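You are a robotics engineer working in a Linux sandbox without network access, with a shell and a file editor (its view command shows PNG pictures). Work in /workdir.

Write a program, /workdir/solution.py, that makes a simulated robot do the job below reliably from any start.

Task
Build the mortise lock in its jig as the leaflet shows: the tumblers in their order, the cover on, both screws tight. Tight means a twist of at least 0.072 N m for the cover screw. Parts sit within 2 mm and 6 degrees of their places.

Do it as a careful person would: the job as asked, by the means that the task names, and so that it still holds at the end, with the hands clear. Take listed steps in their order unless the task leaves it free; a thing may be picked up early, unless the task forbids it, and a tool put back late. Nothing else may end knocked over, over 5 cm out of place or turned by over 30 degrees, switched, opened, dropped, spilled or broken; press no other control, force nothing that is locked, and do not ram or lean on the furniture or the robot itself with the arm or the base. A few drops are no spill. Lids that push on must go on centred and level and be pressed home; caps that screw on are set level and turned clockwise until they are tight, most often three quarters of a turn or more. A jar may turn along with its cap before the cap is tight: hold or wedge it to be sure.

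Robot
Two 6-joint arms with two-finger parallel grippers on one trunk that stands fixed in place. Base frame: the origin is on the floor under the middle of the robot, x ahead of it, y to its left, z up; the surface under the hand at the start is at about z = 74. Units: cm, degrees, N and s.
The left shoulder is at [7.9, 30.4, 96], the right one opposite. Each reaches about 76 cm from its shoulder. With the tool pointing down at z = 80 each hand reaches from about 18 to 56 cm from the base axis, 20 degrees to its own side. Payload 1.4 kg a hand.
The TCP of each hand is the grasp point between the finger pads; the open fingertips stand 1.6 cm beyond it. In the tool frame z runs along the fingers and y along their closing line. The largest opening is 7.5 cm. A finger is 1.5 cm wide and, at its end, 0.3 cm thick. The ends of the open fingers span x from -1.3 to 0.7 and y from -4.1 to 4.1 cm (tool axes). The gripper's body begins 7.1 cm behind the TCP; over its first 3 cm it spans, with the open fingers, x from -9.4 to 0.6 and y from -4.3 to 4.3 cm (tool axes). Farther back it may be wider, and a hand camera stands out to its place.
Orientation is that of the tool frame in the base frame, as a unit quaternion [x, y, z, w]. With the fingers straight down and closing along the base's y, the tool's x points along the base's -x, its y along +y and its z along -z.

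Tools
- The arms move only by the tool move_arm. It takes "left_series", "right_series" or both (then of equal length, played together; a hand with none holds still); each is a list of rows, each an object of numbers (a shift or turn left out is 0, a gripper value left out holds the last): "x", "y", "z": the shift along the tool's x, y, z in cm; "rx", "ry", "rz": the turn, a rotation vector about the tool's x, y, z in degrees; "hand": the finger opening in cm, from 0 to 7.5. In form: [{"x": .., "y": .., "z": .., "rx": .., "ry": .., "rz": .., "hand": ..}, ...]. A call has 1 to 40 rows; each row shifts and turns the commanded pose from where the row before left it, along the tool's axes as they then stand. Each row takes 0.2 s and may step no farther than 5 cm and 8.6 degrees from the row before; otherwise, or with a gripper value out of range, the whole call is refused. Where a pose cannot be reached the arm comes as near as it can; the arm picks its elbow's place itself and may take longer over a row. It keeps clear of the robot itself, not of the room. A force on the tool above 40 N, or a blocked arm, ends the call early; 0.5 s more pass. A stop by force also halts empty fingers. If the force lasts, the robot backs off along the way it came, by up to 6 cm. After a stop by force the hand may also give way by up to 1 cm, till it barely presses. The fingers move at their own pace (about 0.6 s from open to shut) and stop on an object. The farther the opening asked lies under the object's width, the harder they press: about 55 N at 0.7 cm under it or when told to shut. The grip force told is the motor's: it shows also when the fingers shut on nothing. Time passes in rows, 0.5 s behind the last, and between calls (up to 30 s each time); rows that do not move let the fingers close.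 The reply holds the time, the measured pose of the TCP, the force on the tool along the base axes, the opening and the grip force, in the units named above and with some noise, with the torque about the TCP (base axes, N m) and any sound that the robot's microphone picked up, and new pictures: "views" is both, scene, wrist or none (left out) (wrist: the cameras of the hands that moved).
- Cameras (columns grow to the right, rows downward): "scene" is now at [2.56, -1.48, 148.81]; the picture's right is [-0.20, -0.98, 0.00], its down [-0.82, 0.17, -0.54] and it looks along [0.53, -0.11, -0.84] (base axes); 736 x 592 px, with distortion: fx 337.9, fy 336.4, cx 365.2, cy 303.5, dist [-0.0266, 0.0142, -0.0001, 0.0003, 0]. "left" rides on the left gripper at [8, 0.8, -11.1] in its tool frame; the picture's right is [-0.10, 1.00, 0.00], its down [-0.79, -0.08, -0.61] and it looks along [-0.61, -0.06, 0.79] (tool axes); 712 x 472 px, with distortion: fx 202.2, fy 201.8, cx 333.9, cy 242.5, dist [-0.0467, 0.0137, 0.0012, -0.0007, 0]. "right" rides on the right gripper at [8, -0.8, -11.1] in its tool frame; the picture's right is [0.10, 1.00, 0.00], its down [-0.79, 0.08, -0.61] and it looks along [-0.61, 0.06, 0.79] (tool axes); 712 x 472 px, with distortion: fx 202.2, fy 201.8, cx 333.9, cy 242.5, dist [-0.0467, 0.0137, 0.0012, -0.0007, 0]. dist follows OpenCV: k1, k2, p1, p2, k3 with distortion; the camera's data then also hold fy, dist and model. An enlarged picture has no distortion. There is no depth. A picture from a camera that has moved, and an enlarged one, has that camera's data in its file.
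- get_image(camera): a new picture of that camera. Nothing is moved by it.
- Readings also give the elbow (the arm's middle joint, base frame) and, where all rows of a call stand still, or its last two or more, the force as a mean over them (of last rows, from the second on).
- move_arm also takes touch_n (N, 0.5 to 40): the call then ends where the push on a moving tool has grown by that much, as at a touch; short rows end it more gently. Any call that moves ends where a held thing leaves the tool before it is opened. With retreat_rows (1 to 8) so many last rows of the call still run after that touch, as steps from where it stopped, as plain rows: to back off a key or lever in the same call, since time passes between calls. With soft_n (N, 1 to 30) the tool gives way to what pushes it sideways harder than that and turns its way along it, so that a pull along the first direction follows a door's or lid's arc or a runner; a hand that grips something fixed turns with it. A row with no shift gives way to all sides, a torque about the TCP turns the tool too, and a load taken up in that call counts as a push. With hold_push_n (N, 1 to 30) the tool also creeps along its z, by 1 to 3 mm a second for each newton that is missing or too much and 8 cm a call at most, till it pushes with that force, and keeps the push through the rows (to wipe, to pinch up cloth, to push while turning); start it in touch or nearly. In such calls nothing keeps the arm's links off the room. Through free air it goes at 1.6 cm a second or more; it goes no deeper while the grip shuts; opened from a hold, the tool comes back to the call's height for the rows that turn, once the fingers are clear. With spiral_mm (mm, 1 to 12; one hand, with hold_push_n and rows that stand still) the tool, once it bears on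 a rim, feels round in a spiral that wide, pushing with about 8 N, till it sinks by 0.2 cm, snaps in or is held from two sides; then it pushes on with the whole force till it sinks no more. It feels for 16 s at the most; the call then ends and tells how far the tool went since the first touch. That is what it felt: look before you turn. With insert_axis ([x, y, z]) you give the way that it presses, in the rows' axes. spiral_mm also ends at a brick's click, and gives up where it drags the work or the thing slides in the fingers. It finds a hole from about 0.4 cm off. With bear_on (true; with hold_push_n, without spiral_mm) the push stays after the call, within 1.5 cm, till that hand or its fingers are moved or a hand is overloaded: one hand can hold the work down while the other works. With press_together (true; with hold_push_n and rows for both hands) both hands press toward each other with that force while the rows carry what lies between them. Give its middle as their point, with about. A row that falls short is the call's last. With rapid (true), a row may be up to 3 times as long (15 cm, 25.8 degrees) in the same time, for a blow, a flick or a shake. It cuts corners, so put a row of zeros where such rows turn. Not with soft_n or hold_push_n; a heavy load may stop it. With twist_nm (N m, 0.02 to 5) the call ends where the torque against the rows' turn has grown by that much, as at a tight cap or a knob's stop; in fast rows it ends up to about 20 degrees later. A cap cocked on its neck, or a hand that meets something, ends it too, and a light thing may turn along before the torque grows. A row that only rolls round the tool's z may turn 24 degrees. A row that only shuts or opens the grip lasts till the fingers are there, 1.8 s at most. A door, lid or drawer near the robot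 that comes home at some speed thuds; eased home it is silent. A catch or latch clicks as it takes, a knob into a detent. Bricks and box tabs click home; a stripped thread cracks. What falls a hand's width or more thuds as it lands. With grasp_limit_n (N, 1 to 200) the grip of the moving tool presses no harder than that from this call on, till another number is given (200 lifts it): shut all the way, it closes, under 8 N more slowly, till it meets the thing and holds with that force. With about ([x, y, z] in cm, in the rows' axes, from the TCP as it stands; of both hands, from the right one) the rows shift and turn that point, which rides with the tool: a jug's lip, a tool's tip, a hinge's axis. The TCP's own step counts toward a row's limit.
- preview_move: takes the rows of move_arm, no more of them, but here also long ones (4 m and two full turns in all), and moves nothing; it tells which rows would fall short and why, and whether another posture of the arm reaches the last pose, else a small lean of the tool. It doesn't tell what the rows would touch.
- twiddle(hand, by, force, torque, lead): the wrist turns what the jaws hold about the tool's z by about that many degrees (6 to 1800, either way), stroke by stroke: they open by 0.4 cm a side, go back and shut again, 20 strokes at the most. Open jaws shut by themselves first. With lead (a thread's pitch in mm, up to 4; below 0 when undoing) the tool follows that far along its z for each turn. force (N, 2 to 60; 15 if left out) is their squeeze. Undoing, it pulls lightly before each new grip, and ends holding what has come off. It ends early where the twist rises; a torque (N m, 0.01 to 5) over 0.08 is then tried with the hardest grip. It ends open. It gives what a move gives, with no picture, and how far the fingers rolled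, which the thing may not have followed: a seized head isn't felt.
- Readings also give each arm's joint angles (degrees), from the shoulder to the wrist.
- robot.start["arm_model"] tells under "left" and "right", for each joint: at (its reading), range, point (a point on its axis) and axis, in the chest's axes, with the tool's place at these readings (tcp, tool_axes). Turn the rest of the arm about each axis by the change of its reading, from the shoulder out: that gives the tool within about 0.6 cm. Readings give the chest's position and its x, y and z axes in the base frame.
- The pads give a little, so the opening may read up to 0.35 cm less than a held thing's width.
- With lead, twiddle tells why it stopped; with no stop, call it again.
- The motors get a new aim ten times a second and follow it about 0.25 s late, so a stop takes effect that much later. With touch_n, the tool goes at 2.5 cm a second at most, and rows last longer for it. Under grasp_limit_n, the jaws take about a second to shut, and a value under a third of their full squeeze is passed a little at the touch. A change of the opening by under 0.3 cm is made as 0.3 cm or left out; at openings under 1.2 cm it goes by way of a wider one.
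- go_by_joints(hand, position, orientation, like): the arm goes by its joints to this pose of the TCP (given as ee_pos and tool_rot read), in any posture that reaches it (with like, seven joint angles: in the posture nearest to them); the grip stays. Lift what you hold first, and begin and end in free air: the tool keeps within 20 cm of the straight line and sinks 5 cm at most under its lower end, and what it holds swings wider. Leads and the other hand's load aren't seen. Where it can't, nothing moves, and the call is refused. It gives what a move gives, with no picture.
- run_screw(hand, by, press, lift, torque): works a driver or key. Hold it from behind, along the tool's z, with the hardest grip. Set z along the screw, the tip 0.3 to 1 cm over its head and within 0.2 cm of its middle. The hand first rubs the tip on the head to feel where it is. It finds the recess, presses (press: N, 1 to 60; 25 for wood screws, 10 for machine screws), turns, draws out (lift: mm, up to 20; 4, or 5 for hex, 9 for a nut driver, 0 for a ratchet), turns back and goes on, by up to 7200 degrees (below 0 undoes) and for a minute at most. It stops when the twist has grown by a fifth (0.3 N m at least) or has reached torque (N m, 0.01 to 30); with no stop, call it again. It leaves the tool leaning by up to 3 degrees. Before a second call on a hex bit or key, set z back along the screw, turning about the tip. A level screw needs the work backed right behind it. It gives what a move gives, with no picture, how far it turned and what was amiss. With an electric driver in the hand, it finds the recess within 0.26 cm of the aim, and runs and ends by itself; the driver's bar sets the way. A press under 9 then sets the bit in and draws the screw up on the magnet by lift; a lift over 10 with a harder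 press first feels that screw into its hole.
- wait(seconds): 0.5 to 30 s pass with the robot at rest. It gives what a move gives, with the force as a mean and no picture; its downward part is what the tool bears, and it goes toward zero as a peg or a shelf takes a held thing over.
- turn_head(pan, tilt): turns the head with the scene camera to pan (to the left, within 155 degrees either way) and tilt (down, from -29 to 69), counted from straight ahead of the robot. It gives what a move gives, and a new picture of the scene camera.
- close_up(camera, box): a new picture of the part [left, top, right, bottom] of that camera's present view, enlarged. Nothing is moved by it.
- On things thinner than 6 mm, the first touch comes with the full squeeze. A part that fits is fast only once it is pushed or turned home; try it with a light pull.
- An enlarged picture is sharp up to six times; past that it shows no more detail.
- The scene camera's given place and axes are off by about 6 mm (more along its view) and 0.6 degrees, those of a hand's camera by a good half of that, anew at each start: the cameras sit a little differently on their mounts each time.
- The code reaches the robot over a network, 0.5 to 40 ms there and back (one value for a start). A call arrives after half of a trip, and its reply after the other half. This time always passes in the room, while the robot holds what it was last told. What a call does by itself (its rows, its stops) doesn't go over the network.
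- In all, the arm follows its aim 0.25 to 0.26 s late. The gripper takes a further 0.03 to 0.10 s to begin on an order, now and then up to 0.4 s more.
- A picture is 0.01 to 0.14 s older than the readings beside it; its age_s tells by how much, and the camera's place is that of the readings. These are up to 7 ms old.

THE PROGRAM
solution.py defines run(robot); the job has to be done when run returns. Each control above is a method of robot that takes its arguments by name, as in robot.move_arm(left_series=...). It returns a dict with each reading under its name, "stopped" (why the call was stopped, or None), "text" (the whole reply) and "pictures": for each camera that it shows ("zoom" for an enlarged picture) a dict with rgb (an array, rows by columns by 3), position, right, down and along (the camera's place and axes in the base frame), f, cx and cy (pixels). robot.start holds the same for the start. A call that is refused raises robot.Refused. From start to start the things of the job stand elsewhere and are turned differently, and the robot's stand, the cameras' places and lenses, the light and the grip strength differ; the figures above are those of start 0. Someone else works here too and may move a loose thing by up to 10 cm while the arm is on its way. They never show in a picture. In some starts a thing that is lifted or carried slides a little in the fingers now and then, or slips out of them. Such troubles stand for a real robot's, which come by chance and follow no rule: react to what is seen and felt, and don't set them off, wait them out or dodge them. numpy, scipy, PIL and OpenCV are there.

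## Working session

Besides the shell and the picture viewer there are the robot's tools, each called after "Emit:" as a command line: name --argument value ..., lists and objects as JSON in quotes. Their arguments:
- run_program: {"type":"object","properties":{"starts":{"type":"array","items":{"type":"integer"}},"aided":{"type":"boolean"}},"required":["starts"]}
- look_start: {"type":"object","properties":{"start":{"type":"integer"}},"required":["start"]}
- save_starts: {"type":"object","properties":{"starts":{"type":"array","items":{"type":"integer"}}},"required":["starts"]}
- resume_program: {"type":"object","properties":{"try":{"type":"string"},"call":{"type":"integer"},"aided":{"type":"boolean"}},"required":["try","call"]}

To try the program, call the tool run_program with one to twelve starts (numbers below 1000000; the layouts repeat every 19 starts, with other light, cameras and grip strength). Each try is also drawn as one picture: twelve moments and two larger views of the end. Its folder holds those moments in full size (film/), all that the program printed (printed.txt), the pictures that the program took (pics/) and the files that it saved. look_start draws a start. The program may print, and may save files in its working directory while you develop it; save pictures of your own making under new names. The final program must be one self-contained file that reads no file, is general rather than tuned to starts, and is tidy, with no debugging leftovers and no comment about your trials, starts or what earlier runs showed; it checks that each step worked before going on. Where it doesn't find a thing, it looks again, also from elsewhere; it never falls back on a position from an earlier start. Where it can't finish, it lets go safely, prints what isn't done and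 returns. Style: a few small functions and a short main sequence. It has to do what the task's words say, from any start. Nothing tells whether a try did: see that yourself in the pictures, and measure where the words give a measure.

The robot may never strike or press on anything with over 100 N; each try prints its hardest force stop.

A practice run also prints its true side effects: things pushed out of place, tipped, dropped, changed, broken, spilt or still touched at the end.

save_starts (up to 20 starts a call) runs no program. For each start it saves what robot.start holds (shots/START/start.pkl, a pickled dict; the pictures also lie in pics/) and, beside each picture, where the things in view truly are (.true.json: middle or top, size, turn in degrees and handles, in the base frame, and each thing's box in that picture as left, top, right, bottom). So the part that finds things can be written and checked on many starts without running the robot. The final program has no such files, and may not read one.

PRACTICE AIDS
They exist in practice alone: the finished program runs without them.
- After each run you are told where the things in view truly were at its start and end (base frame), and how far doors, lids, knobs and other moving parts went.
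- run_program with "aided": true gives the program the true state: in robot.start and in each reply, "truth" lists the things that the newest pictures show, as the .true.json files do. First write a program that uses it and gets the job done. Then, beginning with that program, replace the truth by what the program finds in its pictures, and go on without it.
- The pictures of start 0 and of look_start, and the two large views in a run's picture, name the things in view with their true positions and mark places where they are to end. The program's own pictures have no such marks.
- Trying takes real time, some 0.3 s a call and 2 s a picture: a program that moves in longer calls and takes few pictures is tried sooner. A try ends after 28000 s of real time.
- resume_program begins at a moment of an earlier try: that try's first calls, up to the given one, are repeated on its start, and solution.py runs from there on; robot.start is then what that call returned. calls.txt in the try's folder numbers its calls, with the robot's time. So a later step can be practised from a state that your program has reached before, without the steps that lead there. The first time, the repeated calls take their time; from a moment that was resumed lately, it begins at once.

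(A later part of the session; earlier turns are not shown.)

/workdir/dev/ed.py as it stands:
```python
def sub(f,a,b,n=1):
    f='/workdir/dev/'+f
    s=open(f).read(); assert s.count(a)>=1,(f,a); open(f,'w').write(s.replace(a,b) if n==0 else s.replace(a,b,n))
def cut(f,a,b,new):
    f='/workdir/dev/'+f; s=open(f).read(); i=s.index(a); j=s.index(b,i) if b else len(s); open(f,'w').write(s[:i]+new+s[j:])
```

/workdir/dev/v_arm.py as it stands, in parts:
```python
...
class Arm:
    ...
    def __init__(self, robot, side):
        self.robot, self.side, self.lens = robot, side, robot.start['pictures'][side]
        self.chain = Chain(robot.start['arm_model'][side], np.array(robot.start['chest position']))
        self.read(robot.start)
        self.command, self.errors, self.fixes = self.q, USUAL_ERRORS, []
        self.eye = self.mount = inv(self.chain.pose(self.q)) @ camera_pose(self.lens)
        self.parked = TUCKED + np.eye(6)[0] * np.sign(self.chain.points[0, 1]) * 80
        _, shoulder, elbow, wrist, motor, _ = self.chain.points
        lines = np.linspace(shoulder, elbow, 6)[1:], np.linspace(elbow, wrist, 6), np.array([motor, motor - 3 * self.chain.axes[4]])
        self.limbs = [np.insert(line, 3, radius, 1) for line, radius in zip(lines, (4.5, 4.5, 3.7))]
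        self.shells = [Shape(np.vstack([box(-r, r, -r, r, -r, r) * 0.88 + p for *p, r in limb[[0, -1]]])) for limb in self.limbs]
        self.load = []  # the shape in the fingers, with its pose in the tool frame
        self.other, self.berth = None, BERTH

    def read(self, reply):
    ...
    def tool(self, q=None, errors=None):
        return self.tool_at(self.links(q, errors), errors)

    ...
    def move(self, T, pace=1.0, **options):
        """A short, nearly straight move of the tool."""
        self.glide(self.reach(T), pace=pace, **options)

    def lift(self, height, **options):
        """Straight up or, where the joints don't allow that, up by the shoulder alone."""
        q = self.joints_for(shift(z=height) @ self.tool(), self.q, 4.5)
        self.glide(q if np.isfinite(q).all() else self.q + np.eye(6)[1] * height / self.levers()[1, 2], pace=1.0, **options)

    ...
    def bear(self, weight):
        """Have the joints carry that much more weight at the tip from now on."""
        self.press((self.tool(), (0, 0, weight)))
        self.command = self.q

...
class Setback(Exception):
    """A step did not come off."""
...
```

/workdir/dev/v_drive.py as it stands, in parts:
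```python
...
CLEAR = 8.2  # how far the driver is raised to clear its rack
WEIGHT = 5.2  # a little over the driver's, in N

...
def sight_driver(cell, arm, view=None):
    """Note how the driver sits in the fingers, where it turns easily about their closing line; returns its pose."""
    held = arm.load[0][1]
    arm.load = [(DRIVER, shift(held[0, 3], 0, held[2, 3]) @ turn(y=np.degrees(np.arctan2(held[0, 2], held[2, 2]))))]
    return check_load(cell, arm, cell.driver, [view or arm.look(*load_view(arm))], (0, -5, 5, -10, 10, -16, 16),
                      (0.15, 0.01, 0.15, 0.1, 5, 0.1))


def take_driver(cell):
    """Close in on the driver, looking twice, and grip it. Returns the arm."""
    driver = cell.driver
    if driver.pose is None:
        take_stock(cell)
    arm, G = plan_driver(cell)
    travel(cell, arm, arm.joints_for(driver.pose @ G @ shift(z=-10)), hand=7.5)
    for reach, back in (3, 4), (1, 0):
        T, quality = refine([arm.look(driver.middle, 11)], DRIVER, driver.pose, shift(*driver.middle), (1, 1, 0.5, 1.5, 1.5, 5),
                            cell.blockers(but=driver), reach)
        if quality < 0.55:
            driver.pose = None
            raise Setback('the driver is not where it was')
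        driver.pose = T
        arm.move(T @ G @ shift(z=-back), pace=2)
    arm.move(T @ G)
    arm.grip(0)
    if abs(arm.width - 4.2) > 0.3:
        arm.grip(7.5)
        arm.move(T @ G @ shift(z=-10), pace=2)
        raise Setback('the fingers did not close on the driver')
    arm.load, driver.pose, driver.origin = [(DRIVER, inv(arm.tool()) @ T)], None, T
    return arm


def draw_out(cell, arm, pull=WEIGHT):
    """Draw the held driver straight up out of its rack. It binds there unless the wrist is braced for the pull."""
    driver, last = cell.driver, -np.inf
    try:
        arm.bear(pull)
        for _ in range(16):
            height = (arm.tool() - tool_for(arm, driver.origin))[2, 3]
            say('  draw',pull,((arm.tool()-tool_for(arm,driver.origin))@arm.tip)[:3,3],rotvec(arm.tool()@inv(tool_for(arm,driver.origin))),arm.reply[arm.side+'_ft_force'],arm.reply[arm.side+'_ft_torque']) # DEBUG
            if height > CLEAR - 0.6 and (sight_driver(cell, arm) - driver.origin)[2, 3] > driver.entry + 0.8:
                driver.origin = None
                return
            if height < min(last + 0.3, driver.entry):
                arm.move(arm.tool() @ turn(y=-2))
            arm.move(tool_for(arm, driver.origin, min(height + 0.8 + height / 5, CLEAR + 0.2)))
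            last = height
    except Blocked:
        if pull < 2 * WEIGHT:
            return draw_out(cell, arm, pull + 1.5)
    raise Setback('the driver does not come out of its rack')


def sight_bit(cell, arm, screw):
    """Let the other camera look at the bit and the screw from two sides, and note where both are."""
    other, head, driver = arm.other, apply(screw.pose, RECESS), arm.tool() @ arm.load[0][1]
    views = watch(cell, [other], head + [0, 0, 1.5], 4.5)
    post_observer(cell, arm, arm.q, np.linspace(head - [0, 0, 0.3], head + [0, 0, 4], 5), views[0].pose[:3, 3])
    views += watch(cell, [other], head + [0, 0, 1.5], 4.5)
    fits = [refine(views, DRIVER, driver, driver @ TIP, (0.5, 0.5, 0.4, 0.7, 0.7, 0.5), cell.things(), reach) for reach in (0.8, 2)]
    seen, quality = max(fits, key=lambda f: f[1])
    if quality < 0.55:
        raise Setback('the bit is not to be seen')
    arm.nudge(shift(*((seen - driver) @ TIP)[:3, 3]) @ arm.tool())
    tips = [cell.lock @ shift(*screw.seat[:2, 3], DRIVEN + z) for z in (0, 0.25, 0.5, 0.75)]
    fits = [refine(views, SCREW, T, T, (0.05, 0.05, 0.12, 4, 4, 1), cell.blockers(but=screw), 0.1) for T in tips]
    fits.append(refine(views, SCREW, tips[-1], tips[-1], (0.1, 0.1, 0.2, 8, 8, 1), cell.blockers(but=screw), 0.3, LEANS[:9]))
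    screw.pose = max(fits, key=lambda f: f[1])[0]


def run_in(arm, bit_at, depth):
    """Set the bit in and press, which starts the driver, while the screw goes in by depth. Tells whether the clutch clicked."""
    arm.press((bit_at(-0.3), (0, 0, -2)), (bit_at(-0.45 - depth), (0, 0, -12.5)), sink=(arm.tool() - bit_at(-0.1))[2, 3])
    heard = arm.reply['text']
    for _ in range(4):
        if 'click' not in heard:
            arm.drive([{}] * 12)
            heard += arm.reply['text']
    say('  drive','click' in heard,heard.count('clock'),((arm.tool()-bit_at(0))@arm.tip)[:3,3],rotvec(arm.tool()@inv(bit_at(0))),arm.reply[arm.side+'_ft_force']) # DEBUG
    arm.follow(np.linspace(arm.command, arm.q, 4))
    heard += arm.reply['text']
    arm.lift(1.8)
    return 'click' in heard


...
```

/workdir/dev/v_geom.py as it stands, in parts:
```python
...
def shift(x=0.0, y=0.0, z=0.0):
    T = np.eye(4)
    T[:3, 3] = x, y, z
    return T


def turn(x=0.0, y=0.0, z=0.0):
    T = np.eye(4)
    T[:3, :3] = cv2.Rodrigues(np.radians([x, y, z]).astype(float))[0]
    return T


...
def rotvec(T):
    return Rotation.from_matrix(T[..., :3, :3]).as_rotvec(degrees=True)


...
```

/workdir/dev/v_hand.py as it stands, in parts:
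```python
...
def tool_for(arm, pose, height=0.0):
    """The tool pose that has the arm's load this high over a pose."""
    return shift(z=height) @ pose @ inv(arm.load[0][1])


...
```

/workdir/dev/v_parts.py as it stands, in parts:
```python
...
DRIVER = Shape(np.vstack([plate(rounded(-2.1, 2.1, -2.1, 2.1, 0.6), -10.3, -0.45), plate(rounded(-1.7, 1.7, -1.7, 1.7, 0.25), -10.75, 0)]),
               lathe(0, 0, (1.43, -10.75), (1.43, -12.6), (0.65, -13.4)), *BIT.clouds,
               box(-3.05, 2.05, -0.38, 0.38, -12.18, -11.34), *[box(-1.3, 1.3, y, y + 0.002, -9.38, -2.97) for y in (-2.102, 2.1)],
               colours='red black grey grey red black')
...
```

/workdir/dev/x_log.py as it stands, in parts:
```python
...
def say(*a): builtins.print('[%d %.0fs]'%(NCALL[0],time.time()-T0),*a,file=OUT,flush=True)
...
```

```bash
cd /workdir/dev; cat v_case.py v_parts.py v_scene.py; cat ed.py
```

```text
# ---------------------------------------------------------------- the lock
# The lock's frame lies in the middle of the case's floor: x to the back wall, y to the latch end, z up.

def rounded(x0, x1, y0, y1, r):
    middles = (x1 - r, y1 - r), (x0 + r, y1 - r), (x0 + r, y0 + r), (x1 - r, y0 + r)
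    return [(x + r * np.cos(a), y + r * np.sin(a))
            for k, (x, y) in enumerate(middles) for a in np.linspace(k, k + 1, 4) * np.pi / 2]


def pocket(x, y, a, b, wall):
    return box(x - a - wall, x + a + wall, y - b - wall, y + b + wall, 0, 0.4), box(x - a, x + a, y - b, y + b, 0, 0.4)


def pin(x, y, r, height):
    return lathe(x, y, (r, 0), (r, height - 0.7 * r), (0.62 * r, height), sides=16)


SCREW_HOLES = (-3.8, 7.9), (3.8, -7.9)
CASE = Shape(
    box(-5.2, 4.9, -8.8, 8.8, -0.25, 0), box(4.65, 4.9, -8.8, 8.8, 0, 1.6),
    box(-4.9, 4.9, 8.55, 8.8, 0, 1.6), box(-4.9, 4.9, -8.8, -8.55, 0, 1.6),
    *[box(-4.9, -4.65, a, b, 0, 1.6) for a, b in ((-8.8, -6.35), (-2.85, 4.55), (7.05, 8.8))],
    *[box(-5.2, -4.9, a, b, -0.25, 1.83) for a, b in ((-11.8, -6.35), (-2.85, 4.55), (7.05, 11.8))],
    pocket(-2.7, 2.2, 1.45, 0.95, 0.2), pocket(-1.2, -7.4, 1.05, 0.55, 0.17),
    (disc(1, 1.6, 1.2, 0, 0.25), disc(1, 1.6, 0.86, 0, 0.25)),
    *[box(0.2, 1.15, y - 0.3, y + 0.3, 0, 0.7) for y in (5.1, 6.5)],
    *[box(2.2, 4.2, y - 0.15, y + 0.15, 0, 0.35) for y in (5.0, 6.6)],
    *[(disc(x, y, 0.55, 0, 1.62), disc(x, y, 0.23, 0.5, 1.62)) for x, y in SCREW_HOLES],
    pin(3.7, 7.8, 0.3, 2.25), pin(2.2, -4.6, 0.3, 2.25), pin(3.4, -1.2, 0.3, 1.6), pin(-2.4, -1, 0.3, 1.6),
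    *[pin(x, y, 0.145, 0.75) for x, y in ((-2.95, -2.2), (-1.85, -2.2), (2.85, 0.8), (3.95, 0.8))])
JIG = Shape(
    plate(rounded(-6.2, 6.2, -13.2, 13.2, 0.5), -1.05, -0.27),
    *[disc(x, y, 0.38, -0.27, -0.07, 8) for x in (-2.5, 5) for y in (-11.8, 11.8)], box(4.97, 5.77, -9.67, 9.67, -0.27, 0.5),
    *[box(-4, 5.77, s * 8.88, s * 9.67, -0.27, 0.5) for s in (-1, 1)],
    *[box(-6.02, -5.27, s * 8, s * 11.6, -0.27, 0.53) for s in (-1, 1)], colours='grey ' * 5 + 'blue')

TABLE, BOARD, FLOOR = 74.0, 74.5, 75.05  # heights of the mat, the blue boards and the case's floor


def sticker(x0, x1, y0, y1, z):
    return box(x0, x1, y0, y1, z, z + 0.002)


def tumbler(neck, colour):
    outline = [(x, s * y) for x, y in ((-4.4, 0.6), (-4, 1.1), (-2, 1.1), (0, 0.8), (0.4, 0.69), (0.69, 0.4), (0.8, 0))
               for s in (-1, 1)]
    z = 0.278, 0.28
    return Shape((plate(outline, *z), disc(0, 0, 0.335, *z, 16), box(-3.73, -2.98, -0.365, 0.365, *z),
                  box(-2.98, -2.5, neck - 0.15, neck + 0.15, *z), box(-2.5, -1.8, -0.6, 0.6, *z)), colours=colour)


SWITCH = Shape(box(-1, 1, -0.5, 0.5, 0, 1.3), box(-0.8, -0.4, -0.2, 0.2, 1.3, 1.43), colours='green red')
MOTOR = Shape(plate(rounded(-0.2, 1.4, -0.9, 0.9, 0.15), 0, 1.3), plate(rounded(-1.4, -0.2, -0.89, 0.89, 0.22), 0, 1.16),
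              disc(0.8, 0, 0.3, 1.3, 1.42, 12), sticker(-1.15, -0.45, -0.6, 0.6, 1.16), colours='steel black gold white')
LATCH = Shape(np.array([(x, y, z) for y in (-1.2, 1.2) for x, z in ((0, 0), (0, 1.45), (-2.18, 1.45), (-3.3, 0.2), (-3.3, 0))]),
              box(0, 4.41, -0.345, 0.345, 0, 0.64), box(4.41, 4.8, -1, 1, 0, 1.35), colours='gold grey')
SPRING = Shape(rod((0.6, -1.4), (0.6, 1.4)) + [0, 0, 0.6], colours='dark')
FOLLOWER = Shape(disc(0, 0, 1.135, 0.6, 1.85), disc(0, 0, 0.8, 0, 0.6),
                 (lathe(0, 0, (0.8, 1.85), (0.8, 2.11), (0.715, 2.2)), box(-0.5, 0.5, -0.5, 0.5, 2.19, 2.2)),
                 plate([(-0.48, 1), (0.48, 1), (0.215, 3.58), (-0.215, 3.58)], 1.13, 1.65), colours='gold')
CAM = Shape((disc(0, 0, 0.8, 0, 1.43), disc(0, 0, 0.335, 0, 1.43, 12)), box(-0.33, 0.33, -1.8, -0.7, 0, 0.61), colours='red')
ROCKER = Shape((disc(0, 0, 0.745, 0, 1.43), disc(0, 0, 0.335, 0, 1.43, 12)),
               plate([(-0.33, 0.65), (0.33, 0.65), (0.3, 2.71), (0, 3), (-0.3, 2.71)], 0, 0.5), colours='dark')
DEADBOLT = Shape(box(-3.4, 0, -1.7, 1.7, 0, 1.47), box(1.61, 2.11, -0.25, 0.25, 0.27, 1.45),
                 (box(0, 6.4, -1.5, 1.5, 0.268, 0.27), box(4.86, 5.88, -0.33, 0.33, 0.268, 0.27)))
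COVER = Shape((plate(rounded(-4.88, 4.9, -8.8, 8.8, 0.33), 0.198, 0.2),
               *[disc(x, y, r, 0.198, 0.2, 12) for (x, y), r in zip([*SCREW_HOLES, (3.7, 7.8), (2.2, -4.6)], (0.3, 0.3, 0.34, 0.34))]),
              (disc(1, 1.6, 1.34, 0.2, 1.39), disc(1, 1.6, 0.835, 0.2, 1.39)), sticker(-3.42, -1.01, -6.02, -1, 0.2),
              colours='grey grey white')
# A screw that lies on the bench looks thinner than it is, for its flanks mirror the ground.
SCREW, SCREW_GLINT = (Shape(lathe(0, 0, (shank - 0.06, 0), (shank, 0.1), (shank, 1.4), sides=12), disc(0, 0, head, 1.4, 1.76, 12))
                      for shank, head in ((0.235, 0.44), (0.2, 0.37)))
RECESS = 0, 0, 1.76  # the mouth of a screw's recess
RACK_BLOCK = Shape(box(-3.5, 3.5, -13.7, 5.3, -7, 0), colours='gold')
LOCK = Shape(*JIG.clouds[:1], *CASE.clouds, *JIG.clouds[1:], colours=' '.join(JIG.colours[:1] + CASE.colours + JIG.colours[1:]))
STAND, TABLETOP = Shape(box(-20, 17, -45, 45, 79, 86.5)), Shape(box(0, 120, -120, 120, -70, 0))
OUT_OF_REACH = Shape(box(73, 120, -120, 120, 0, 0.1))

# The driver's frame lies in its top, the rack's in the mouth of the driver's hole.
TIP = shift(z=-22.25)
BIT = Shape(disc(0, 0, 0.335, -19.85, -13.4, 12), lathe(0, 0, (0.295, -19.85), (0.295, -21.55), (0.07, -22.25), sides=12))
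DRIVER = Shape(np.vstack([plate(rounded(-2.1, 2.1, -2.1, 2.1, 0.6), -10.3, -0.45), plate(rounded(-1.7, 1.7, -1.7, 1.7, 0.25), -10.75, 0)]),
               lathe(0, 0, (1.43, -10.75), (1.43, -12.6), (0.65, -13.4)), *BIT.clouds,
               box(-3.05, 2.05, -0.38, 0.38, -12.18, -11.34), *[box(-1.3, 1.3, y, y + 0.002, -9.38, -2.97) for y in (-2.102, 2.1)],
               colours='red black grey grey red black')
RACK = Shape((box(-3.5, 3.5, -13.7, 5.3, -7, 0), disc(0, 0, 0.52, -6, 0, 12)),
             lathe(0, -8.2, (1, 2.3), (1.6, 10), (1.16, 12.5), sides=12), colours='gold')
LEAFLET_FOOT = Shape(apply(turn(y=31), box(0, 0.3, -21, 21, 0, 5)) + [0, 0, 0.2])
LEAFLET = Shape(apply(turn(y=31), box(0, 0.3, -21, 21, 0, 30)) + [0, 0, 0.2], box(0, 19, -21, 21, 0, 0.3))

# The gripper, in the tool frame. A finger is given by cuts (z, x0, x1, y0, y1); its y counts from its pad.
FINGER_CUTS = np.array([(-5, -9.4, 0.45, 0.3, 2.4), (-3, -6, 0.44, 0.11, 1.54), (-1.14, -3.3, 0.44, 0.05, 0.76), (1.6, -0.72, 0.4, 0.01, 0.28)])
FINGERS = [Shape(*[np.vstack([box(*cut[1:], cut[0], cut[0])[::2] for cut in FINGER_CUTS[k:k + 2]]) * [1, s, 1] for k in range(3)])
           for s in (1, -1)]
PALM = Shape(box(-9.6, 0.5, -4.5, 4.5, -8.2, -5), disc(-4.4, 0, 3.2, -27, -8.2, 8))
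CAMERA = Shape(np.vstack([box(7, 9.8, -2, 2, -13.1, -10.3), box(-2, -1, -1, 1, -13, -11)]))
PINCH = shift(-0.15, 0, 1.3)

# For keeping clear of things the gripper is a set of balls (x, y, z, radius, share of the opening).
BALLS = np.array([
    *[(x, s * y, z, 0.13, s / 2) for z, count in [*product((1.47, -1.14, -2, -3, -4, -5), [5]), *product(np.arange(1.3, -1, -0.17), [2])]
      for x0, x1, y0, y1 in [[np.interp(z, FINGER_CUTS[:, 0], column) for column in FINGER_CUTS.T[1:]]]
      for x, y, s in product(np.linspace(x0 + 0.15, x1 - 0.12, count), (y0 + 0.13, y1 - 0.13), (1, -1))],
    *[(x, y, -6.6, 1.9, 0) for x, y in product((-8.3, -5.8, -3.3, -0.8), (-3.3, 0, 3.3))],
    *[(-4.4, 0, z, 3.6, 0) for z in (-10, -14, -18, -22, -25)], (4, 0, -12, 1.2, 0), (8.4, -0.8, -11.7, 1.7, 0), (8.4, 0.8, -11.7, 1.7, 0)])


# ---------------------------------------------------------------- finding things

BENCH = 14, 102, -80, 66  # the stretch of x and y that the head searches
FLAT = 1, 1, 0.3, 3, 3, 10  # how loosely a thing that lies on the bench is fitted
SURE, LIKELY = 1.4, 1.0  # scores of a find


def overhead(views, x0, x1, y0, y1, scale=14):
    """Views from one spot, redrawn as one picture that looks straight down on a stretch of the table."""
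    eye = views[0].pose[:3, 3]
    size = int((y1 - y0) * scale), int((x1 - x0) * scale)
    rgb, f, centre = np.zeros((*size[::-1], 3), np.uint8), scale * (eye[2] - TABLE), scale * np.array([y1 - eye[1], x1 - eye[0]])
    pose = shift(*eye) @ turn(z=90) @ DOWN
    for view in views:
        H = lens_matrix(view.f, view.centre) @ (inv(view.pose) @ pose)[:3, :3] @ inv(lens_matrix(f, centre))
        layer = cv2.warpPerspective(cv2.cvtColor(view.rgb, cv2.COLOR_RGB2RGBA), H, size, flags=cv2.INTER_LINEAR | cv2.WARP_INVERSE_MAP)
        inside, layer = layer[..., 3] == 255, layer[..., :3]
        shared = inside & rgb.any(2)
        rgb[inside] = (layer[inside] * (rgb[shared].sum() + 1.0) / (layer[shared].sum() + 1.0)).clip(0, 255)
    return View(dict(rgb=rgb, f=f, cx=centre[0], cy=centre[1]), pose)


def lens_matrix(f, centre):
    return np.array([[f, 0, centre[0]], [0, f, centre[1]], [0, 0, 1]])


def survey(robot):
    """The whole bench as the head sees it, put together from enlarged pictures."""
    lens = robot.turn_head(pan=-7, tilt=60)['pictures']['scene']
    size = np.array(lens['rgb'].shape[1::-1])
    tile = (size / 3.85).astype(int)
    columns = np.linspace(0, size[0] - tile[0], 4)
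    rows = (lens['cy'] - 0.38 * lens['f'] + (tile[1] - 8) * np.arange(-1, 2)).clip(0)
    corners = [*product(columns[1:3], rows[:1]), *[(x, y) for y in rows[1:] for x in columns[[1, 2, 0, 3]]]]
    pictures = [robot.close_up(camera='scene', box=[int(v) for v in np.r_[c, c + tile]])['pictures']['zoom'] for c in corners]
    return overhead([View(p) for p in pictures], *BENCH)


def paint(view, shape, T, origin=(0, 0), size=None):
    """A patch of the view in which each piece of a placed shape bears its number from 1, its holes 255."""
    labels = np.zeros(tuple(view.size if size is None else size)[::-1], np.uint8)
    for k, clouds in sorted(enumerate(shape.clouds), key=lambda piece: (piece[1][0] @ T[2, :3]).max()):
        for hole, cloud in enumerate(clouds):
            outline = cv2.convexHull(np.round((view.pixels(apply(T, cloud)) - origin) * 8).clip(-1e6, 1e6).astype(np.int32))
            cv2.fillConvexPoly(labels, outline, 255 if hole else k + 1, shift=3)
    return labels


def stencil(view, shape, T, shrink):
    """Where each of a placed shape's colours should show, and the ground around it, as weights over a patch."""
    pixels, rim = view.pixels(apply(T, shape.corners)), int(0.3 * view.scale(T[:3, 3])) + 1
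    origin = (pixels.min(0).clip(-view.size) - rim) // shrink * shrink
    size = ((pixels.max(0).clip(0, 2 * view.size) + rim - origin) // shrink + 1).clip(1).astype(int)
    labels = paint(view, shape, T, origin, size * shrink)
    areas = {name: np.isin(labels, [k + 1 for k, c in enumerate(shape.colours) if c == name]) for name in set(shape.colours)}
    total = sum(np.sqrt(area.sum()) for area in areas.values())
    weights = {name: area / (np.sqrt(area.sum()) * total + 1e-6) for name, area in areas.items()}
    ring = (cv2.dilate(labels, np.ones((2 * rim + 1,) * 2)) > 0) & (labels == 0)
    weights['ground'] = 0.7 * ring / (ring.sum() + 1)
    return origin // shrink, {name: shrunk(w, shrink) * shrink ** 2 for name, w in weights.items()}


def shrunk(image, shrink):
    return cv2.resize(image.astype(np.float32), None, fx=1 / shrink, fy=1 / shrink, interpolation=cv2.INTER_AREA)


def colour_match(view, masks, shape, T, reach=0.0, shrink=1):
    """The best level shift, within reach cm, of a placed shape over the (shrunk) masks of a view, and its score."""
    origin, weights = stencil(view, shape, T, shrink)
    r, total = int(reach * view.scale(T[:3, 3]) / shrink), -0.7
    for name, w in weights.items():
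        patch = cv2.warpAffine(masks[name], np.c_[np.eye(2), r - origin], np.add(w.shape[::-1], 2 * r), flags=cv2.INTER_NEAREST)
        total = total + cv2.matchTemplate(patch, w, cv2.TM_CCORR)
    _, score, _, at = cv2.minMaxLoc(total)
    middle = apply(T, shape.middle)
    return score, shift(*view.on_level(view.pixels(middle) + (np.array(at) - r) * shrink, middle[2]) - middle) @ T


def turned(attitude=np.eye(4), most=180):
    return [turn(z=yaw) @ attitude for yaw in range(-most, most, 12)]


def lying(shape, attitude, x, y, level):
    """The pose of a shape that rests on a level in that attitude, with its middle at x, y."""
    points = apply(attitude, np.vstack([shape.corners, shape.middle]))
    return shift(x - points[-1, 0], y - points[-1, 1], level - points[:-1, 2].min()) @ attitude


def scan(top, masks, shape, attitudes, level, count=6):
    """The likeliest poses of a shape in an overhead view, by its colours alone."""
    shrink = int(np.clip(shape.radius / 1.2, 2, 7))
    masks = {name: shrunk(masks[name], shrink) for name in {*shape.colours, 'ground'}}
    clues = cv2.blur(masks[shape.colours[0]], (4, 4)) > 0.6
    spots = top.on_level(np.argwhere(clues)[:, ::-1] * shrink, level + shape.middle[2])[:, :2]
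    cell = (top.pose[2, 3] - TABLE) / 3
    cells, found = np.round(spots / cell), []
    for key in np.unique(cells, axis=0):
        low, high = (f(spots[(cells == key).all(1)], 0) for f in (np.min, np.max))
        reach = (high - low).max() / 2 + shape.radius * 0.7
        found += [colour_match(top, masks, shape, lying(shape, attitude, *(low + high) / 2, level), reach, shrink)
                  for attitude in attitudes]
    best = []
    for _, T in sorted(found, key=lambda f: -f[0]):
        if len(best) < count and not any(alike(shape, T, U, 1.5, 30) for U in best):
            best.append(T)
    return [max((colour_match(top, masks, shape, around(shape, T, turn(z=a)), 0.2 + shape.radius / 5, shrink) for a in range(-6, 7, 3)),
                key=lambda f: f[0]) for T in best]


def around(shape, T, rotation):
    """A placed shape's pose after a turn about its middle."""
    middle = apply(T, shape.middle)
    return shift(*middle) @ rotation @ shift(*-middle) @ T


def alike(shape, T, U, distance, angle):
    return norm(apply(T, shape.middle) - apply(U, shape.middle)) < distance and norm(rotvec(inv(T) @ U)) < angle


def on_table(top):
    """The colour masks of an overhead view, without what lies beyond the mat."""
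    mat = cv2.morphologyEx(top.colours['mat'].astype(np.uint8), cv2.MORPH_OPEN, np.ones((9, 9)))
    outline = cv2.convexHull(max(cv2.findContours(mat, cv2.RETR_EXTERNAL, cv2.CHAIN_APPROX_SIMPLE)[0], key=cv2.contourArea))
    inside = cv2.erode(cv2.fillConvexPoly(np.zeros_like(mat), outline, 1), np.ones((9, 9))) > 0
    return {name: mask & inside for name, mask in top.colours.items()}


def without(top, masks, items, rim=2, fade=True):
    """The masks with placed shapes counted as ground, and unless they are to show through, less their colours."""
    covered = np.any([paint(top, shape, T) for shape, T in items] + [masks['ground'] & False], 0)
    covered = cv2.dilate(covered.astype(np.uint8), np.ones((2 * rim + 1,) * 2)) > 0
    return {name: mask | covered if name == 'ground' else mask & ~(covered & fade) for name, mask in masks.items()}


def detect(top, masks, shape, attitudes, level, slack):
    """Poses of a shape in an overhead view, best first, each with a score up to 2 from its colours and edges."""
    found = []
    for score, T in scan(top, masks, shape, attitudes, level):
        if score > 0.1:
            M, quality = fit([top], [(shape, T)], shift(*apply(T, shape.middle)), slack, 2 + shape.radius / 2)
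            found.append((score + quality, M @ T))
    return sorted(found, key=lambda f: -f[0])


def sightings(top, masks, part, level, all_ways):
    """Like detect, for a part that stands upright or lies in any way; where it was sought in vain, it comes later."""
    found = [f for base in part.bases[:None if all_ways else 1]
             for f in detect(top, masks, part.looks, turned(standing_on(base)), level, FLAT)]
    return sorted(found, key=lambda f: 0.3 * sum(alike(part.shape, f[1], T, 1.5, 181) for T in part.decoys) - f[0])


def white_rests(top, masks):
    """The white rails, rings and blocks that parts are stored on, as placed shapes. A screw's glint is smaller or ragged."""
    white, rests = cv2.morphologyEx(masks['white'].astype(np.uint8), cv2.MORPH_OPEN, np.ones((3, 3))), []
    for outline in cv2.findContours(white, cv2.RETR_EXTERNAL, cv2.CHAIN_APPROX_SIMPLE)[0]:
        frame = cv2.minAreaRect(outline)
        if cv2.contourArea(outline) > np.clip(0.68 * np.prod(frame[1]), 65, 150):
            rests.append((Shape(plate(top.on_level(cv2.boxPoints(frame), BOARD + 0.7)[:, :2], BOARD, BOARD + 1.1)), np.eye(4)))
    return rests
def sub(f,a,b,n=1):
    f='/workdir/dev/'+f
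    s=open(f).read(); assert s.count(a)>=1,(f,a); open(f,'w').write(s.replace(a,b) if n==0 else s.replace(a,b,n))
def cut(f,a,b,new):
    f='/workdir/dev/'+f; s=open(f).read(); i=s.index(a); j=s.index(b,i) if b else len(s); open(f,'w').write(s[:i]+new+s[j:])
```

```bash
cd /workdir/dev; cat > /tmp/e1.py <<'EOF'
from ed import *
cut('v_drive.py','def draw_out(','def sight_bit(','''def draw_out(cell, arm):
    """Draw the held driver straight up out of its rack. It binds there unless the wrist is braced for its weight."""
    driver, last = cell.driver, -np.inf
    for _ in range(18):
        height = (arm.tool() - tool_for(arm, driver.origin))[2, 3]
        say('  draw',arm.unborne,((arm.tool()-tool_for(arm,driver.origin))@arm.tip)[:3,3],rotvec(arm.tool()@inv(tool_for(arm,driver.origin))),arm.reply[arm.side+'_ft_force'],arm.reply[arm.side+'_ft_torque']) # DEBUG
        if height > CLEAR - 0.6 and (sight_driver(cell, arm) - driver.origin)[2, 3] > driver.entry + 0.8:
            driver.origin = None
            return
        try:
            if arm.unborne:
                arm.bear(arm.unborne)
                arm.unborne = 0
                continue
            if height < min(last + 0.3, driver.entry):
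                arm.move(arm.tool() @ turn(y=-2))
            arm.move(tool_for(arm, driver.origin, min(height + 0.8 + height / 5, CLEAR + 0.2)))
            last = height
        except Blocked:
            arm.unborne = WEIGHT / 2
    raise Setback('the driver does not come out of its rack')


''')
sub('v_drive.py',"WEIGHT = 5.2  # a little over the driver's, in N","WEIGHT = 4.6  # the driver's, in N")
sub('v_drive.py',"""    arm.load, driver.pose, driver.origin = [(DRIVER, inv(arm.tool()) @ T)], None, T
""","""    arm.load, arm.unborne, driver.pose, driver.origin = [(DRIVER, inv(arm.tool()) @ T)], WEIGHT, None, T
""")
sub('v_arm.py',"""        self.load = []  # the shape in the fingers, with its pose in the tool frame
""","""        self.load = []  # the shape in the fingers, with its pose in the tool frame
        self.unborne = 0  # how much of its weight the joints have yet to take up
""")
sub('v_drive.py',"""    heard += arm.reply['text']
    arm.lift(1.8)
""","""    heard += arm.reply['text']
    bit = arm.tool() @ arm.tip
    arm.move(shift(*bit[:3, 3]) @ turn(z=6) @ shift(*-bit[:3, 3]) @ arm.tool())  # untwisted, the bit lets go of the head
    arm.lift(0.6)
    arm.lift(1.2)
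""")
EOF
PYTHONPATH=$PYTHONPATH:. python3 /tmp/e1.py; F="^left_\|^right_\|^right j\|^chest\|^head\| lock 0\|guesses\|noted\|post_obs\|refine\|BLOCKED"; ./lg 056_start119 "$F" | sed -n '/===== cover/,/===== left screw/p' | cut -c1-220
```

```text
464 ===== cover
464 choose_move cover right w 2.68 pick h-47 t-12 place h135 t-12 e69
466 seated False [-13.69 1.27 -1.32 -.24 -.56 178.86]
466 spot cover True [37.17 -9. 76.12] yaw 178 down [. .01 -1. ]
466 choose_move cover right w 2.68 pick h-47 t-12 place h135 t-12 e69
467 settle 
468 at grasp [.18 .13 .09]
469 grip 0 2.73 54.8
480 settle 53,-3,69 38,6,36 -1,-6,33 18,14,53
486 settle 13,10,13 30,17,63 16,19,51 1,-7,0 14,11,47
488 seated False [.18 -.1 .56 -1. -.65 -.16]
490 seated False [.16 .02 .56 -.95 -.97 -.12]
492 seated False [.17 -. .57 -.92 -.83 .09]
494 seated False [.19 .01 .56 -.98 -1.32 .08]
496 seated False [.07 -.36 .3 -1.33 -.38 -.35]
500 settle 10,25,72 -4,9,42 4,10,29
502 settle 12,-1,25
504 seated False [.17 -.05 .54 -.5 -.66 .06]
506 seated False [.11 . .59 -.78 -.7 -.19]
508 seated False [-. -.1 .35 -.67 -.02 -.23]
510 seated False [-.03 .03 .36 -.58 .07 -.14]
512 seated False [.04 -.19 .33 -.8 -.39 -.06]
518 settle 17,29,87 12,26,44 -15,7,33 22,26,49 24,3,48
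527 settle 6,-4,37 -1,7,5 28,17,24 14,-2,38 -14,3,7 21,8,33 14,14,56 11,17,43
529 seated False [.06 -.01 .61 -.86 -.51 -.21]
531 seated False [.03 -.14 .35 -.91 .06 -.16]
533 seated False [. -.01 .37 -.79 .02 -.01]
535 seated False [.01 -.01 .37 -.73 .06 .02]
537 seated False [. .04 .37 -.6 -.1 .03]
539 settle 8,15,55
543 settle 12,16,43 12,4,17 9,11,45
545 seated False [-.02 . .57 -.88 -.83 .02]
547 seated False [.09 .03 .6 -.81 -.46 .1 ]
549 seated False [.15 .02 .56 -.39 -.44 .39]
551 seated False [.19 -.16 .56 -.86 -.8 .15]
553 seated False [.14 . .6 -.64 -.45 .3 ]
556 settle 21,17,70 17,-0,31
559 settle 4,4,39 14,9,44
561 seated False [.03 -.05 .35 -.21 .21 -.09]
563 seated False [-.01 .14 .38 -.55 .1 -.01]
565 seated False [.02 -.11 .35 -.85 -.27 -.11]
567 seated False [.01 -.05 .34 -.69 -.22 . ]
569 seated False [-.02 .09 .37 -.66 -.16 .04]
570 put_in:1652 < deliver:1859 < shift_part:1876 < fit_part:1891 < persist:1912 Setback('the cover does not go in')
571 grip 0 2.73 54.7
576 grip 3.73 3.75 .1
577 choose_move cover right w 2.68 pick h88 t-23 place h-90 t-24 e80
580 seated False [-14.07 1.66 -1.25 .44 -.12 179.2 ]
580 spot cover True [36.79 -8.61 76.19] yaw 179 down [-.01 . -1. ]
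580 choose_move cover right w 2.68 pick h89 t-24 place h-90 t-24 e80
585 settle 22,-21,-7 -3,-17,-4 23,8,20 -4,-3,0
586 at grasp [-.05 -.13 .06]
587 grip 0 2.73 54.7
596 settle 25,12,34 24,5,56 12,-5,40
598 settle 7,-5,22
600 seated False [.01 -. .33 .69 .33 -.01]
602 seated False [.02 .01 .34 .78 .52 .1 ]
604 seated False [.04 -.02 .31 .9 .27 .07]
606 seated False [.04 -.03 .31 1.1 .2 -.02]
608 seated False [.03 -.01 .31 1.1 .2 .1 ]
611 settle 43,15,69 23,-1,55
613 settle 20,6,49
615 seated False [.03 -.02 .3 1.33 .31 .08]
617 seated False [.04 -.01 .31 1.26 .36 .12]
619 seated False [.04 -.03 .3 1.31 .28 .08]
621 seated False [.03 -.01 .31 1.33 .28 .04]
623 seated False [.03 -.01 .31 1.37 .31 .06]
627 settle 29,-21,57 8,-11,15 6,7,45
629 settle 20,6,46
631 seated False [-.05 .14 .57 -.12 -.08 .14]
633 seated False [.06 .12 .54 -.23 -.23 .26]
635 seated False [.15 .16 .57 -.15 .16 .38]
637 seated False [.16 .13 .55 -.15 -.08 .47]
639 seated False [.14 .05 .54 -.33 -.08 .38]
641 settle 8,6,46
643 settle 13,4,32
645 seated False [.03 -.07 .31 1.06 .18 .23]
647 seated False [.02 .02 .33 1.37 .55 .23]
649 seated False [.03 -.01 .32 1.38 .36 .16]
651 seated False [.01 .02 .33 1.33 .42 .16]
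653 seated False [.03 -.02 .31 1.15 .52 .04]
656 settle 30,-9,78 10,-0,41
658 settle 8,1,26
660 seated False [.02 .01 .33 .41 .25 -.03]
662 seated False [.06 -.02 .31 .41 .18 -.02]
664 seated False [.04 .01 .32 .74 .16 -.11]
666 seated False [.05 -.01 .31 .68 .17 .11]
668 seated False [.04 -.01 .31 .76 .13 .12]
669 put_in:1652 < deliver:1859 < shift_part:1876 < fit_part:1891 < persist:1912 Setback('the cover does not go in')
670 grip 0 2.73 54.8
677 grip 3.73 3.75 .0
678 choose_move cover right w 2.68 pick h-46 t-23 place h135 t-24 e73
680 seated False [-13.42 1.82 -1.3 .21 -.7 179.39]
680 spot cover True [37.44 -8.45 76.14] yaw 179 down [-. .01 -1. ]
680 choose_move cover right w 2.68 pick h-46 t-24 place h135 t-24 e73
685 settle 25,-2,13 13,-3,5 -12,7,-11 -1,-1,3
686 at grasp [-.04 .05 .15]
687 grip 0 2.73 55.0
697 settle 65,-12,88 17,-12,50 27,-5,39 19,19,50
706 settle -18,-20,6 21,8,30 4,1,30 18,6,57 15,4,49 19,22,21 -1,6,13 14,23,31
708 seated False [.21 .16 .58 -.04 -.89 .53]
710 seated False [.14 .26 .6 -.25 -.73 -.87]
712 seated False [.23 .31 .6 -.5 -1.46 -1.3 ]
714 seated False [.34 .15 .6 -.18 -1.22 1.14]
716 seated False [-.07 -.04 .66 -.16 -.03 -.74]
719 settle 28,29,92 5,11,46
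723 settle 18,2,39 21,9,37 10,8,36
725 seated False [.11 .08 .65 -.22 -.69 -.06]
727 seated False [-.03 .16 .67 -.21 -.63 -.23]
729 seated False [-.09 .23 .68 -.18 -.63 -. ]
731 seated False [-.06 .17 .69 -.16 -.66 . ]
733 seated False [.08 -.75 .65 -1.15 -.38 -.51]
736 settle 11,13,75 18,18,54
742 settle 12,26,36 18,21,37 0,-11,32 28,26,40 11,4,30
744 seated False [.09 -.11 .65 -1.04 -.67 -.56]
746 seated False [.1 -.08 .66 -1.06 -.59 -.24]
748 seated False [.08 -.01 .67 -1.06 -.52 -.05]
750 seated False [-.02 .09 .69 -1.01 -.77 .22]
752 seated False [.05 -.18 .66 -1.19 -.46 -.76]
755 settle 32,34,32 3,-5,31
757 settle 17,9,48
759 seated False [.27 .03 .72 -.05 -.31 -.83]
761 seated False [.24 .05 .72 -.18 -1.44 -.58]
763 seated False [.26 .06 .72 -.17 -1.5 -.26]
765 seated False [.2 .04 .73 -.16 -.72 -.94]
767 seated False [.17 .06 .74 -.15 -.79 -.54]
772 settle -0,5,57 16,10,63 4,-10,37 16,8,44
781 settle -5,-3,10 25,29,29 18,10,31 4,4,52 10,21,30 9,-14,25 -6,20,29 20,26,55
783 seated False [.29 .04 .73 -.11 -.86 -.22]
785 seated False [.27 .06 .74 -.11 -1.06 -.04]
787 seated False [.19 -.11 .7 -.94 -.92 .83]
789 seated False [.03 -.1 .71 -.95 -.62 .65]
791 seated False [-.18 -.08 .64 -2.23 -.61 2.12]
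792 put_in:1652 < deliver:1859 < shift_part:1876 < fit_part:1891 < persist:1912 Setback('the cover does not go in')
793 grip 0 2.73 55.1
800 grip 3.73 3.75 .2
801 choose_move cover right w 2.68 pick h89 t-10 place h-90 t-12 e75
804 seated False [-15.05 3.41 -1.23 -.12 -.55 175.78]
804 spot cover True [35.81 -6.85 76.21] yaw 175 down [. .01 -1. ]
804 choose_move cover right w 2.68 pick h85 t-12 place h-90 t-12 e75
805 settle 
807 at grasp [.12 .09 .03]
808 grip 0 2.73 55.1
814 settle 8,-5,34
819 settle -10,-2,12 50,3,71 32,7,67 5,3,25
821 seated True [-.01 -.06 .11 -.07 .93 .06]
821 seated True c [-.01 -.06 .11 -.07 .93 .06]
823 grip 3.33 3.35 .1
825 seated True [.02 -.08 .02 -.06 .23 .02]
825 ===== left screw
```

```bash
cd /workdir/dev; ls ../runs/056_start119/p_0*.jpg | sed 's/.*p_//' | tr '\n' ' ' | cut -c1-3000; cat show.py; ./show.py 56:119 3 r535 r604 r725 r821 r462 r825
```

```text
0013top.jpg 0015l.jpg 0016l.jpg 0018l.jpg 0020l.jpg 0022l.jpg 0024l.jpg 0026l.jpg 0028l.jpg 0032r.jpg 0033r.jpg 0035r.jpg 0037r.jpg 0039r.jpg 0041r.jpg 0043r.jpg 0045r.jpg 0047r.jpg 0060r.jpg 0063r.jpg 0064l.jpg 0068r.jpg 0069l.jpg 0073r.jpg 0074l.jpg 0078r.jpg 0079l.jpg 0082r.jpg 0090r.jpg 0093r.jpg 0094l.jpg 0099r.jpg 0100l.jpg 0102r.jpg 0103l.jpg 0107r.jpg 0108l.jpg 0111r.jpg 0124r.jpg 0132r.jpg 0142r.jpg 0145r.jpg 0146l.jpg 0149r.jpg 0150l.jpg 0154r.jpg 0155l.jpg 0157r.jpg 0158l.jpg 0162r.jpg 0163l.jpg 0165l.jpg 0174l.jpg 0185r.jpg 0192r.jpg 0195r.jpg 0196l.jpg 0199r.jpg 0200l.jpg 0203r.jpg 0204l.jpg 0208r.jpg 0209l.jpg 0211l.jpg 0222l.jpg 0226l.jpg 0227r.jpg 0231l.jpg 0232r.jpg 0234l.jpg 0235r.jpg 0237l.jpg 0238r.jpg 0240l.jpg 0241r.jpg 0243l.jpg 0244r.jpg 0246l.jpg 0247r.jpg 0251l.jpg 0252r.jpg 0255r.jpg 0260r.jpg 0263r.jpg 0264l.jpg 0267r.jpg 0268l.jpg 0272r.jpg 0273l.jpg 0277r.jpg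 0278l.jpg 0281r.jpg 0285l.jpg 0287l.jpg 0298l.jpg 0306l.jpg 0315l.jpg 0325r.jpg 0333r.jpg 0336r.jpg 0337l.jpg 0341r.jpg 0342l.jpg 0349r.jpg 0350l.jpg 0354r.jpg 0355l.jpg 0357r.jpg 0363r.jpg 0366r.jpg 0367l.jpg 0370r.jpg 0371l.jpg 0374r.jpg 0375l.jpg 0377r.jpg 0378l.jpg 0382r.jpg 0383l.jpg 0385r.jpg 0391r.jpg 0393r.jpg 0394l.jpg 0397r.jpg 0398l.jpg 0402r.jpg 0403l.jpg 0407r.jpg 0408l.jpg 0410r.jpg 0416r.jpg 0418r.jpg 0419l.jpg 0424r.jpg 0425l.jpg 0430r.jpg 0431l.jpg 0435r.jpg 0436l.jpg 0438r.jpg 0445r.jpg 0447r.jpg 0448l.jpg 0452r.jpg 0453l.jpg 0458r.jpg 0459l.jpg 0463r.jpg 0464l.jpg 0466r.jpg 0471r.jpg 0476l.jpg 0481l.jpg 0488l.jpg 0490l.jpg 0492l.jpg 0494l.jpg 0496l.jpg 0501l.jpg 0504l.jpg 0506l.jpg 0508l.jpg 0510l.jpg 0512l.jpg 0519l.jpg 0529l.jpg 0531l.jpg 0533l.jpg 0535l.jpg 0537l.jpg 0540l.jpg 0545l.jpg 0547l.jpg 0549l.jpg 0551l.jpg 0553l.jpg 0557l.jpg 0561l.jpg 0563l.jpg 0565l.jpg 0567l.jpg 0569l.jpg 0580r.jpg 0589r.jpg 0593l.jpg 0597l.jpg 0600l.jpg 0602l.jpg 0604l.jpg 0606l.jpg 0608l.jpg 0612l.jpg 0615l.jpg 0617l.jpg 0619l.jpg 0621l.jpg 0623l.jpg 0628l.jpg 0631l.jpg 0633l.jpg 0635l.jpg 0637l.jpg 0639l.jpg 0642l.jpg 0645l.jpg 0647l.jpg 0649l.jpg 0651l.jpg 0653l.jpg 0657l.jpg 0660l.jpg 0662l.jpg 0664l.jpg 0666l.jpg 0668l.jpg 0680r.jpg 0689r.jpg 0693l.jpg 0698l.jpg 0708l.jpg 0710l.jpg 0712l.jpg 0714l.jpg 0716l.jpg 0720l.jpg 0725l.jpg 0727l.jpg 0729l.jpg 0731l.jpg 0733l.jpg 0737l.jpg 0744l.jpg 0746l.jpg 0748l.jpg 0750l.jpg 0752l.jpg 0756l.jpg 0759l.jpg 0761l.jpg 0763l.jpg 0765l.jpg 0767l.jpg 0773l.jpg 0783l.jpg 0785l.jpg 0787l.jpg 0789l.jpg 0791l.jpg 0804r.jpg 0810r.jpg 0813l.jpg 0815l.jpg 0821l.jpg 0825l.jpg 0838top.jpg 0840r.jpg 0848r.jpg 0856r.jpg 0868r.jpg 0871r.jpg 0872l.jpg 0876r.jpg 0877l.jpg 0880r.jpg 0881l.jpg 0883r.jpg 0884l.jpg 0886r.jpg 0887l.jpg 0889r.jpg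 0890l.jpg 0892r.jpg 0893l.jpg 0896r.jpg 0897l.jpg 0907r.jpg 0908l.jpg 0910r.jpg 0911l.jpg 0913r.jpg 0914l.jpg 0916r.jpg 0917l.jpg 0919r.jpg 0920l.jpg 0926r.jpg 0927l.jpg 0935r.jpg 0936l.jpg 0938r.jpg 0939l.jpg 0941r.jpg 0942l.jpg 0944r.jpg 0945l.jpg 0947r.jpg 0948l.jpg 0951r.jpg 0952l.jpg 0957r.
#!/usr/bin/env python3
"""show.py run[:start] cols tags... : pictures with the state's overlay (r: raw)"""
from alld import *
n,_,s=sys.argv[1].partition(':'); L=logof(int(n),s or None); cols=int(sys.argv[2]); ims=[]; tags=list(L)
for t in sys.argv[3:]:
    raw=t.startswith('r'); t=t.lstrip('r'); t=[k for k in tags if k.startswith('%04d'%int(t))][0]
    c,a,v=scene(L[t]); v.pose=L[t].get('anchored',v.pose)
    items=L[t].get('fitted'); items=[((c.parts+[c.driver])[i].shape,T) for i,T in items] if items else [(s,T) for s,T in c.blockers() if s in [p.shape for p in c.parts+[c.driver]]]
    im=v.rgb[...,::-1].copy() if raw else overlay(v,items+([(LOCK,c.lock)] if 'anchored' in L[t] and os.environ.get('LOCK') else []),sp=4)
    im=cv2.resize(im,(712,472),interpolation=cv2.INTER_AREA); cv2.putText(im,t,(5,20),0,.7,(0,255,255),2); ims.append(im)
while len(ims)%cols: ims.append(ims[0]*0)
im=np.vstack([np.hstack(ims[k:k+cols]) for k in range(0,len(ims),cols)]); f=min(1,float(os.environ.get('W',1500))/im.shape[1])
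cv2.imwrite('/tmp/a.png',cv2.resize(im,None,fx=f,fy=f,interpolation=cv2.INTER_AREA))Traceback (most recent call last):
  File "/workdir/dev/./show.py", line 6, in <module>
    raw=t.startswith('r'); t=t.lstrip('r'); t=[k for k in tags if k.startswith('%04d'%int(t))][0]
                                              ~~~~~~~~~~~~~~~~~~~~~~~~~~~~~~~~~~~~~~~~~~~~~~~~^^^
IndexError: list index out of range
```

View /tmp/a.png

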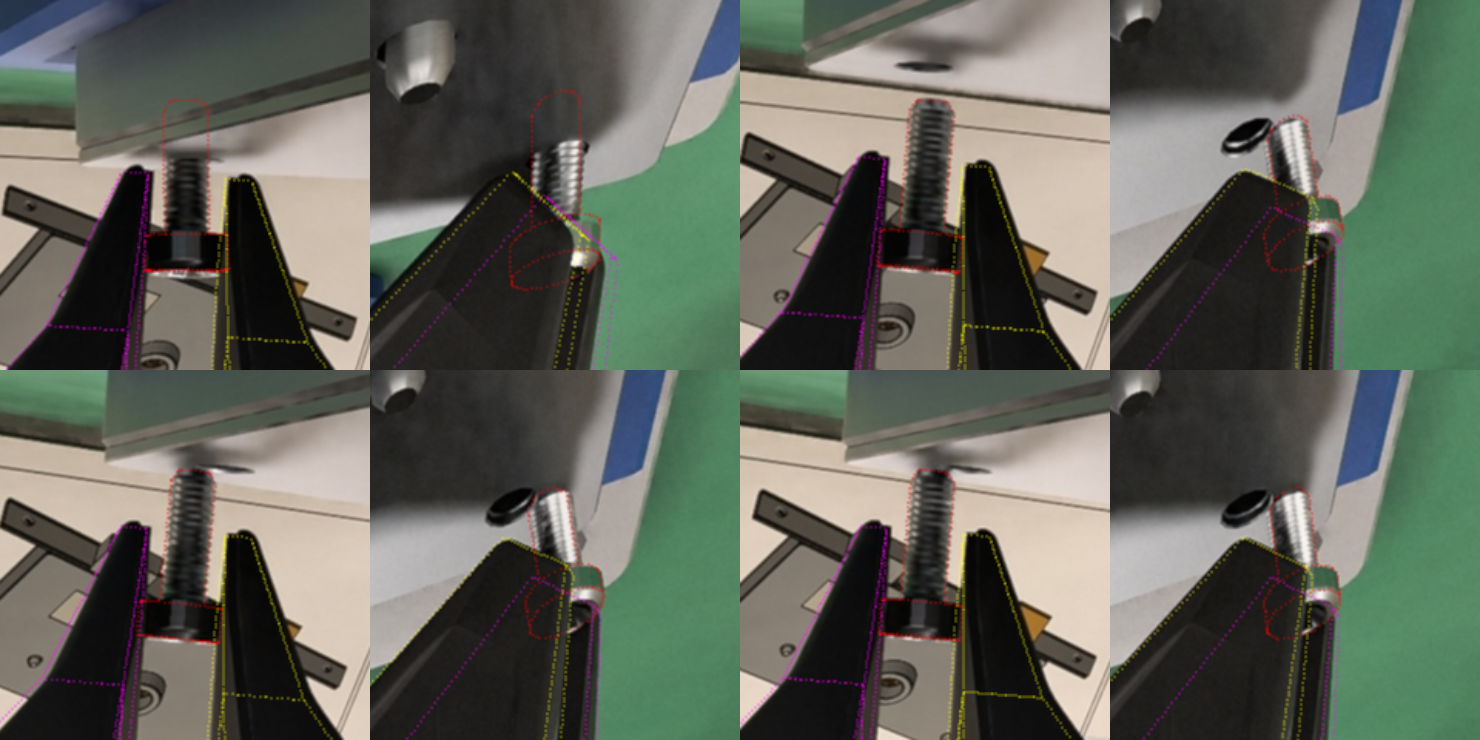

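```bash
cd /workdir/dev; ./show.py 56:119 3 r463 r464 r535 r604 r725 r821
```

```text
(no output)
```

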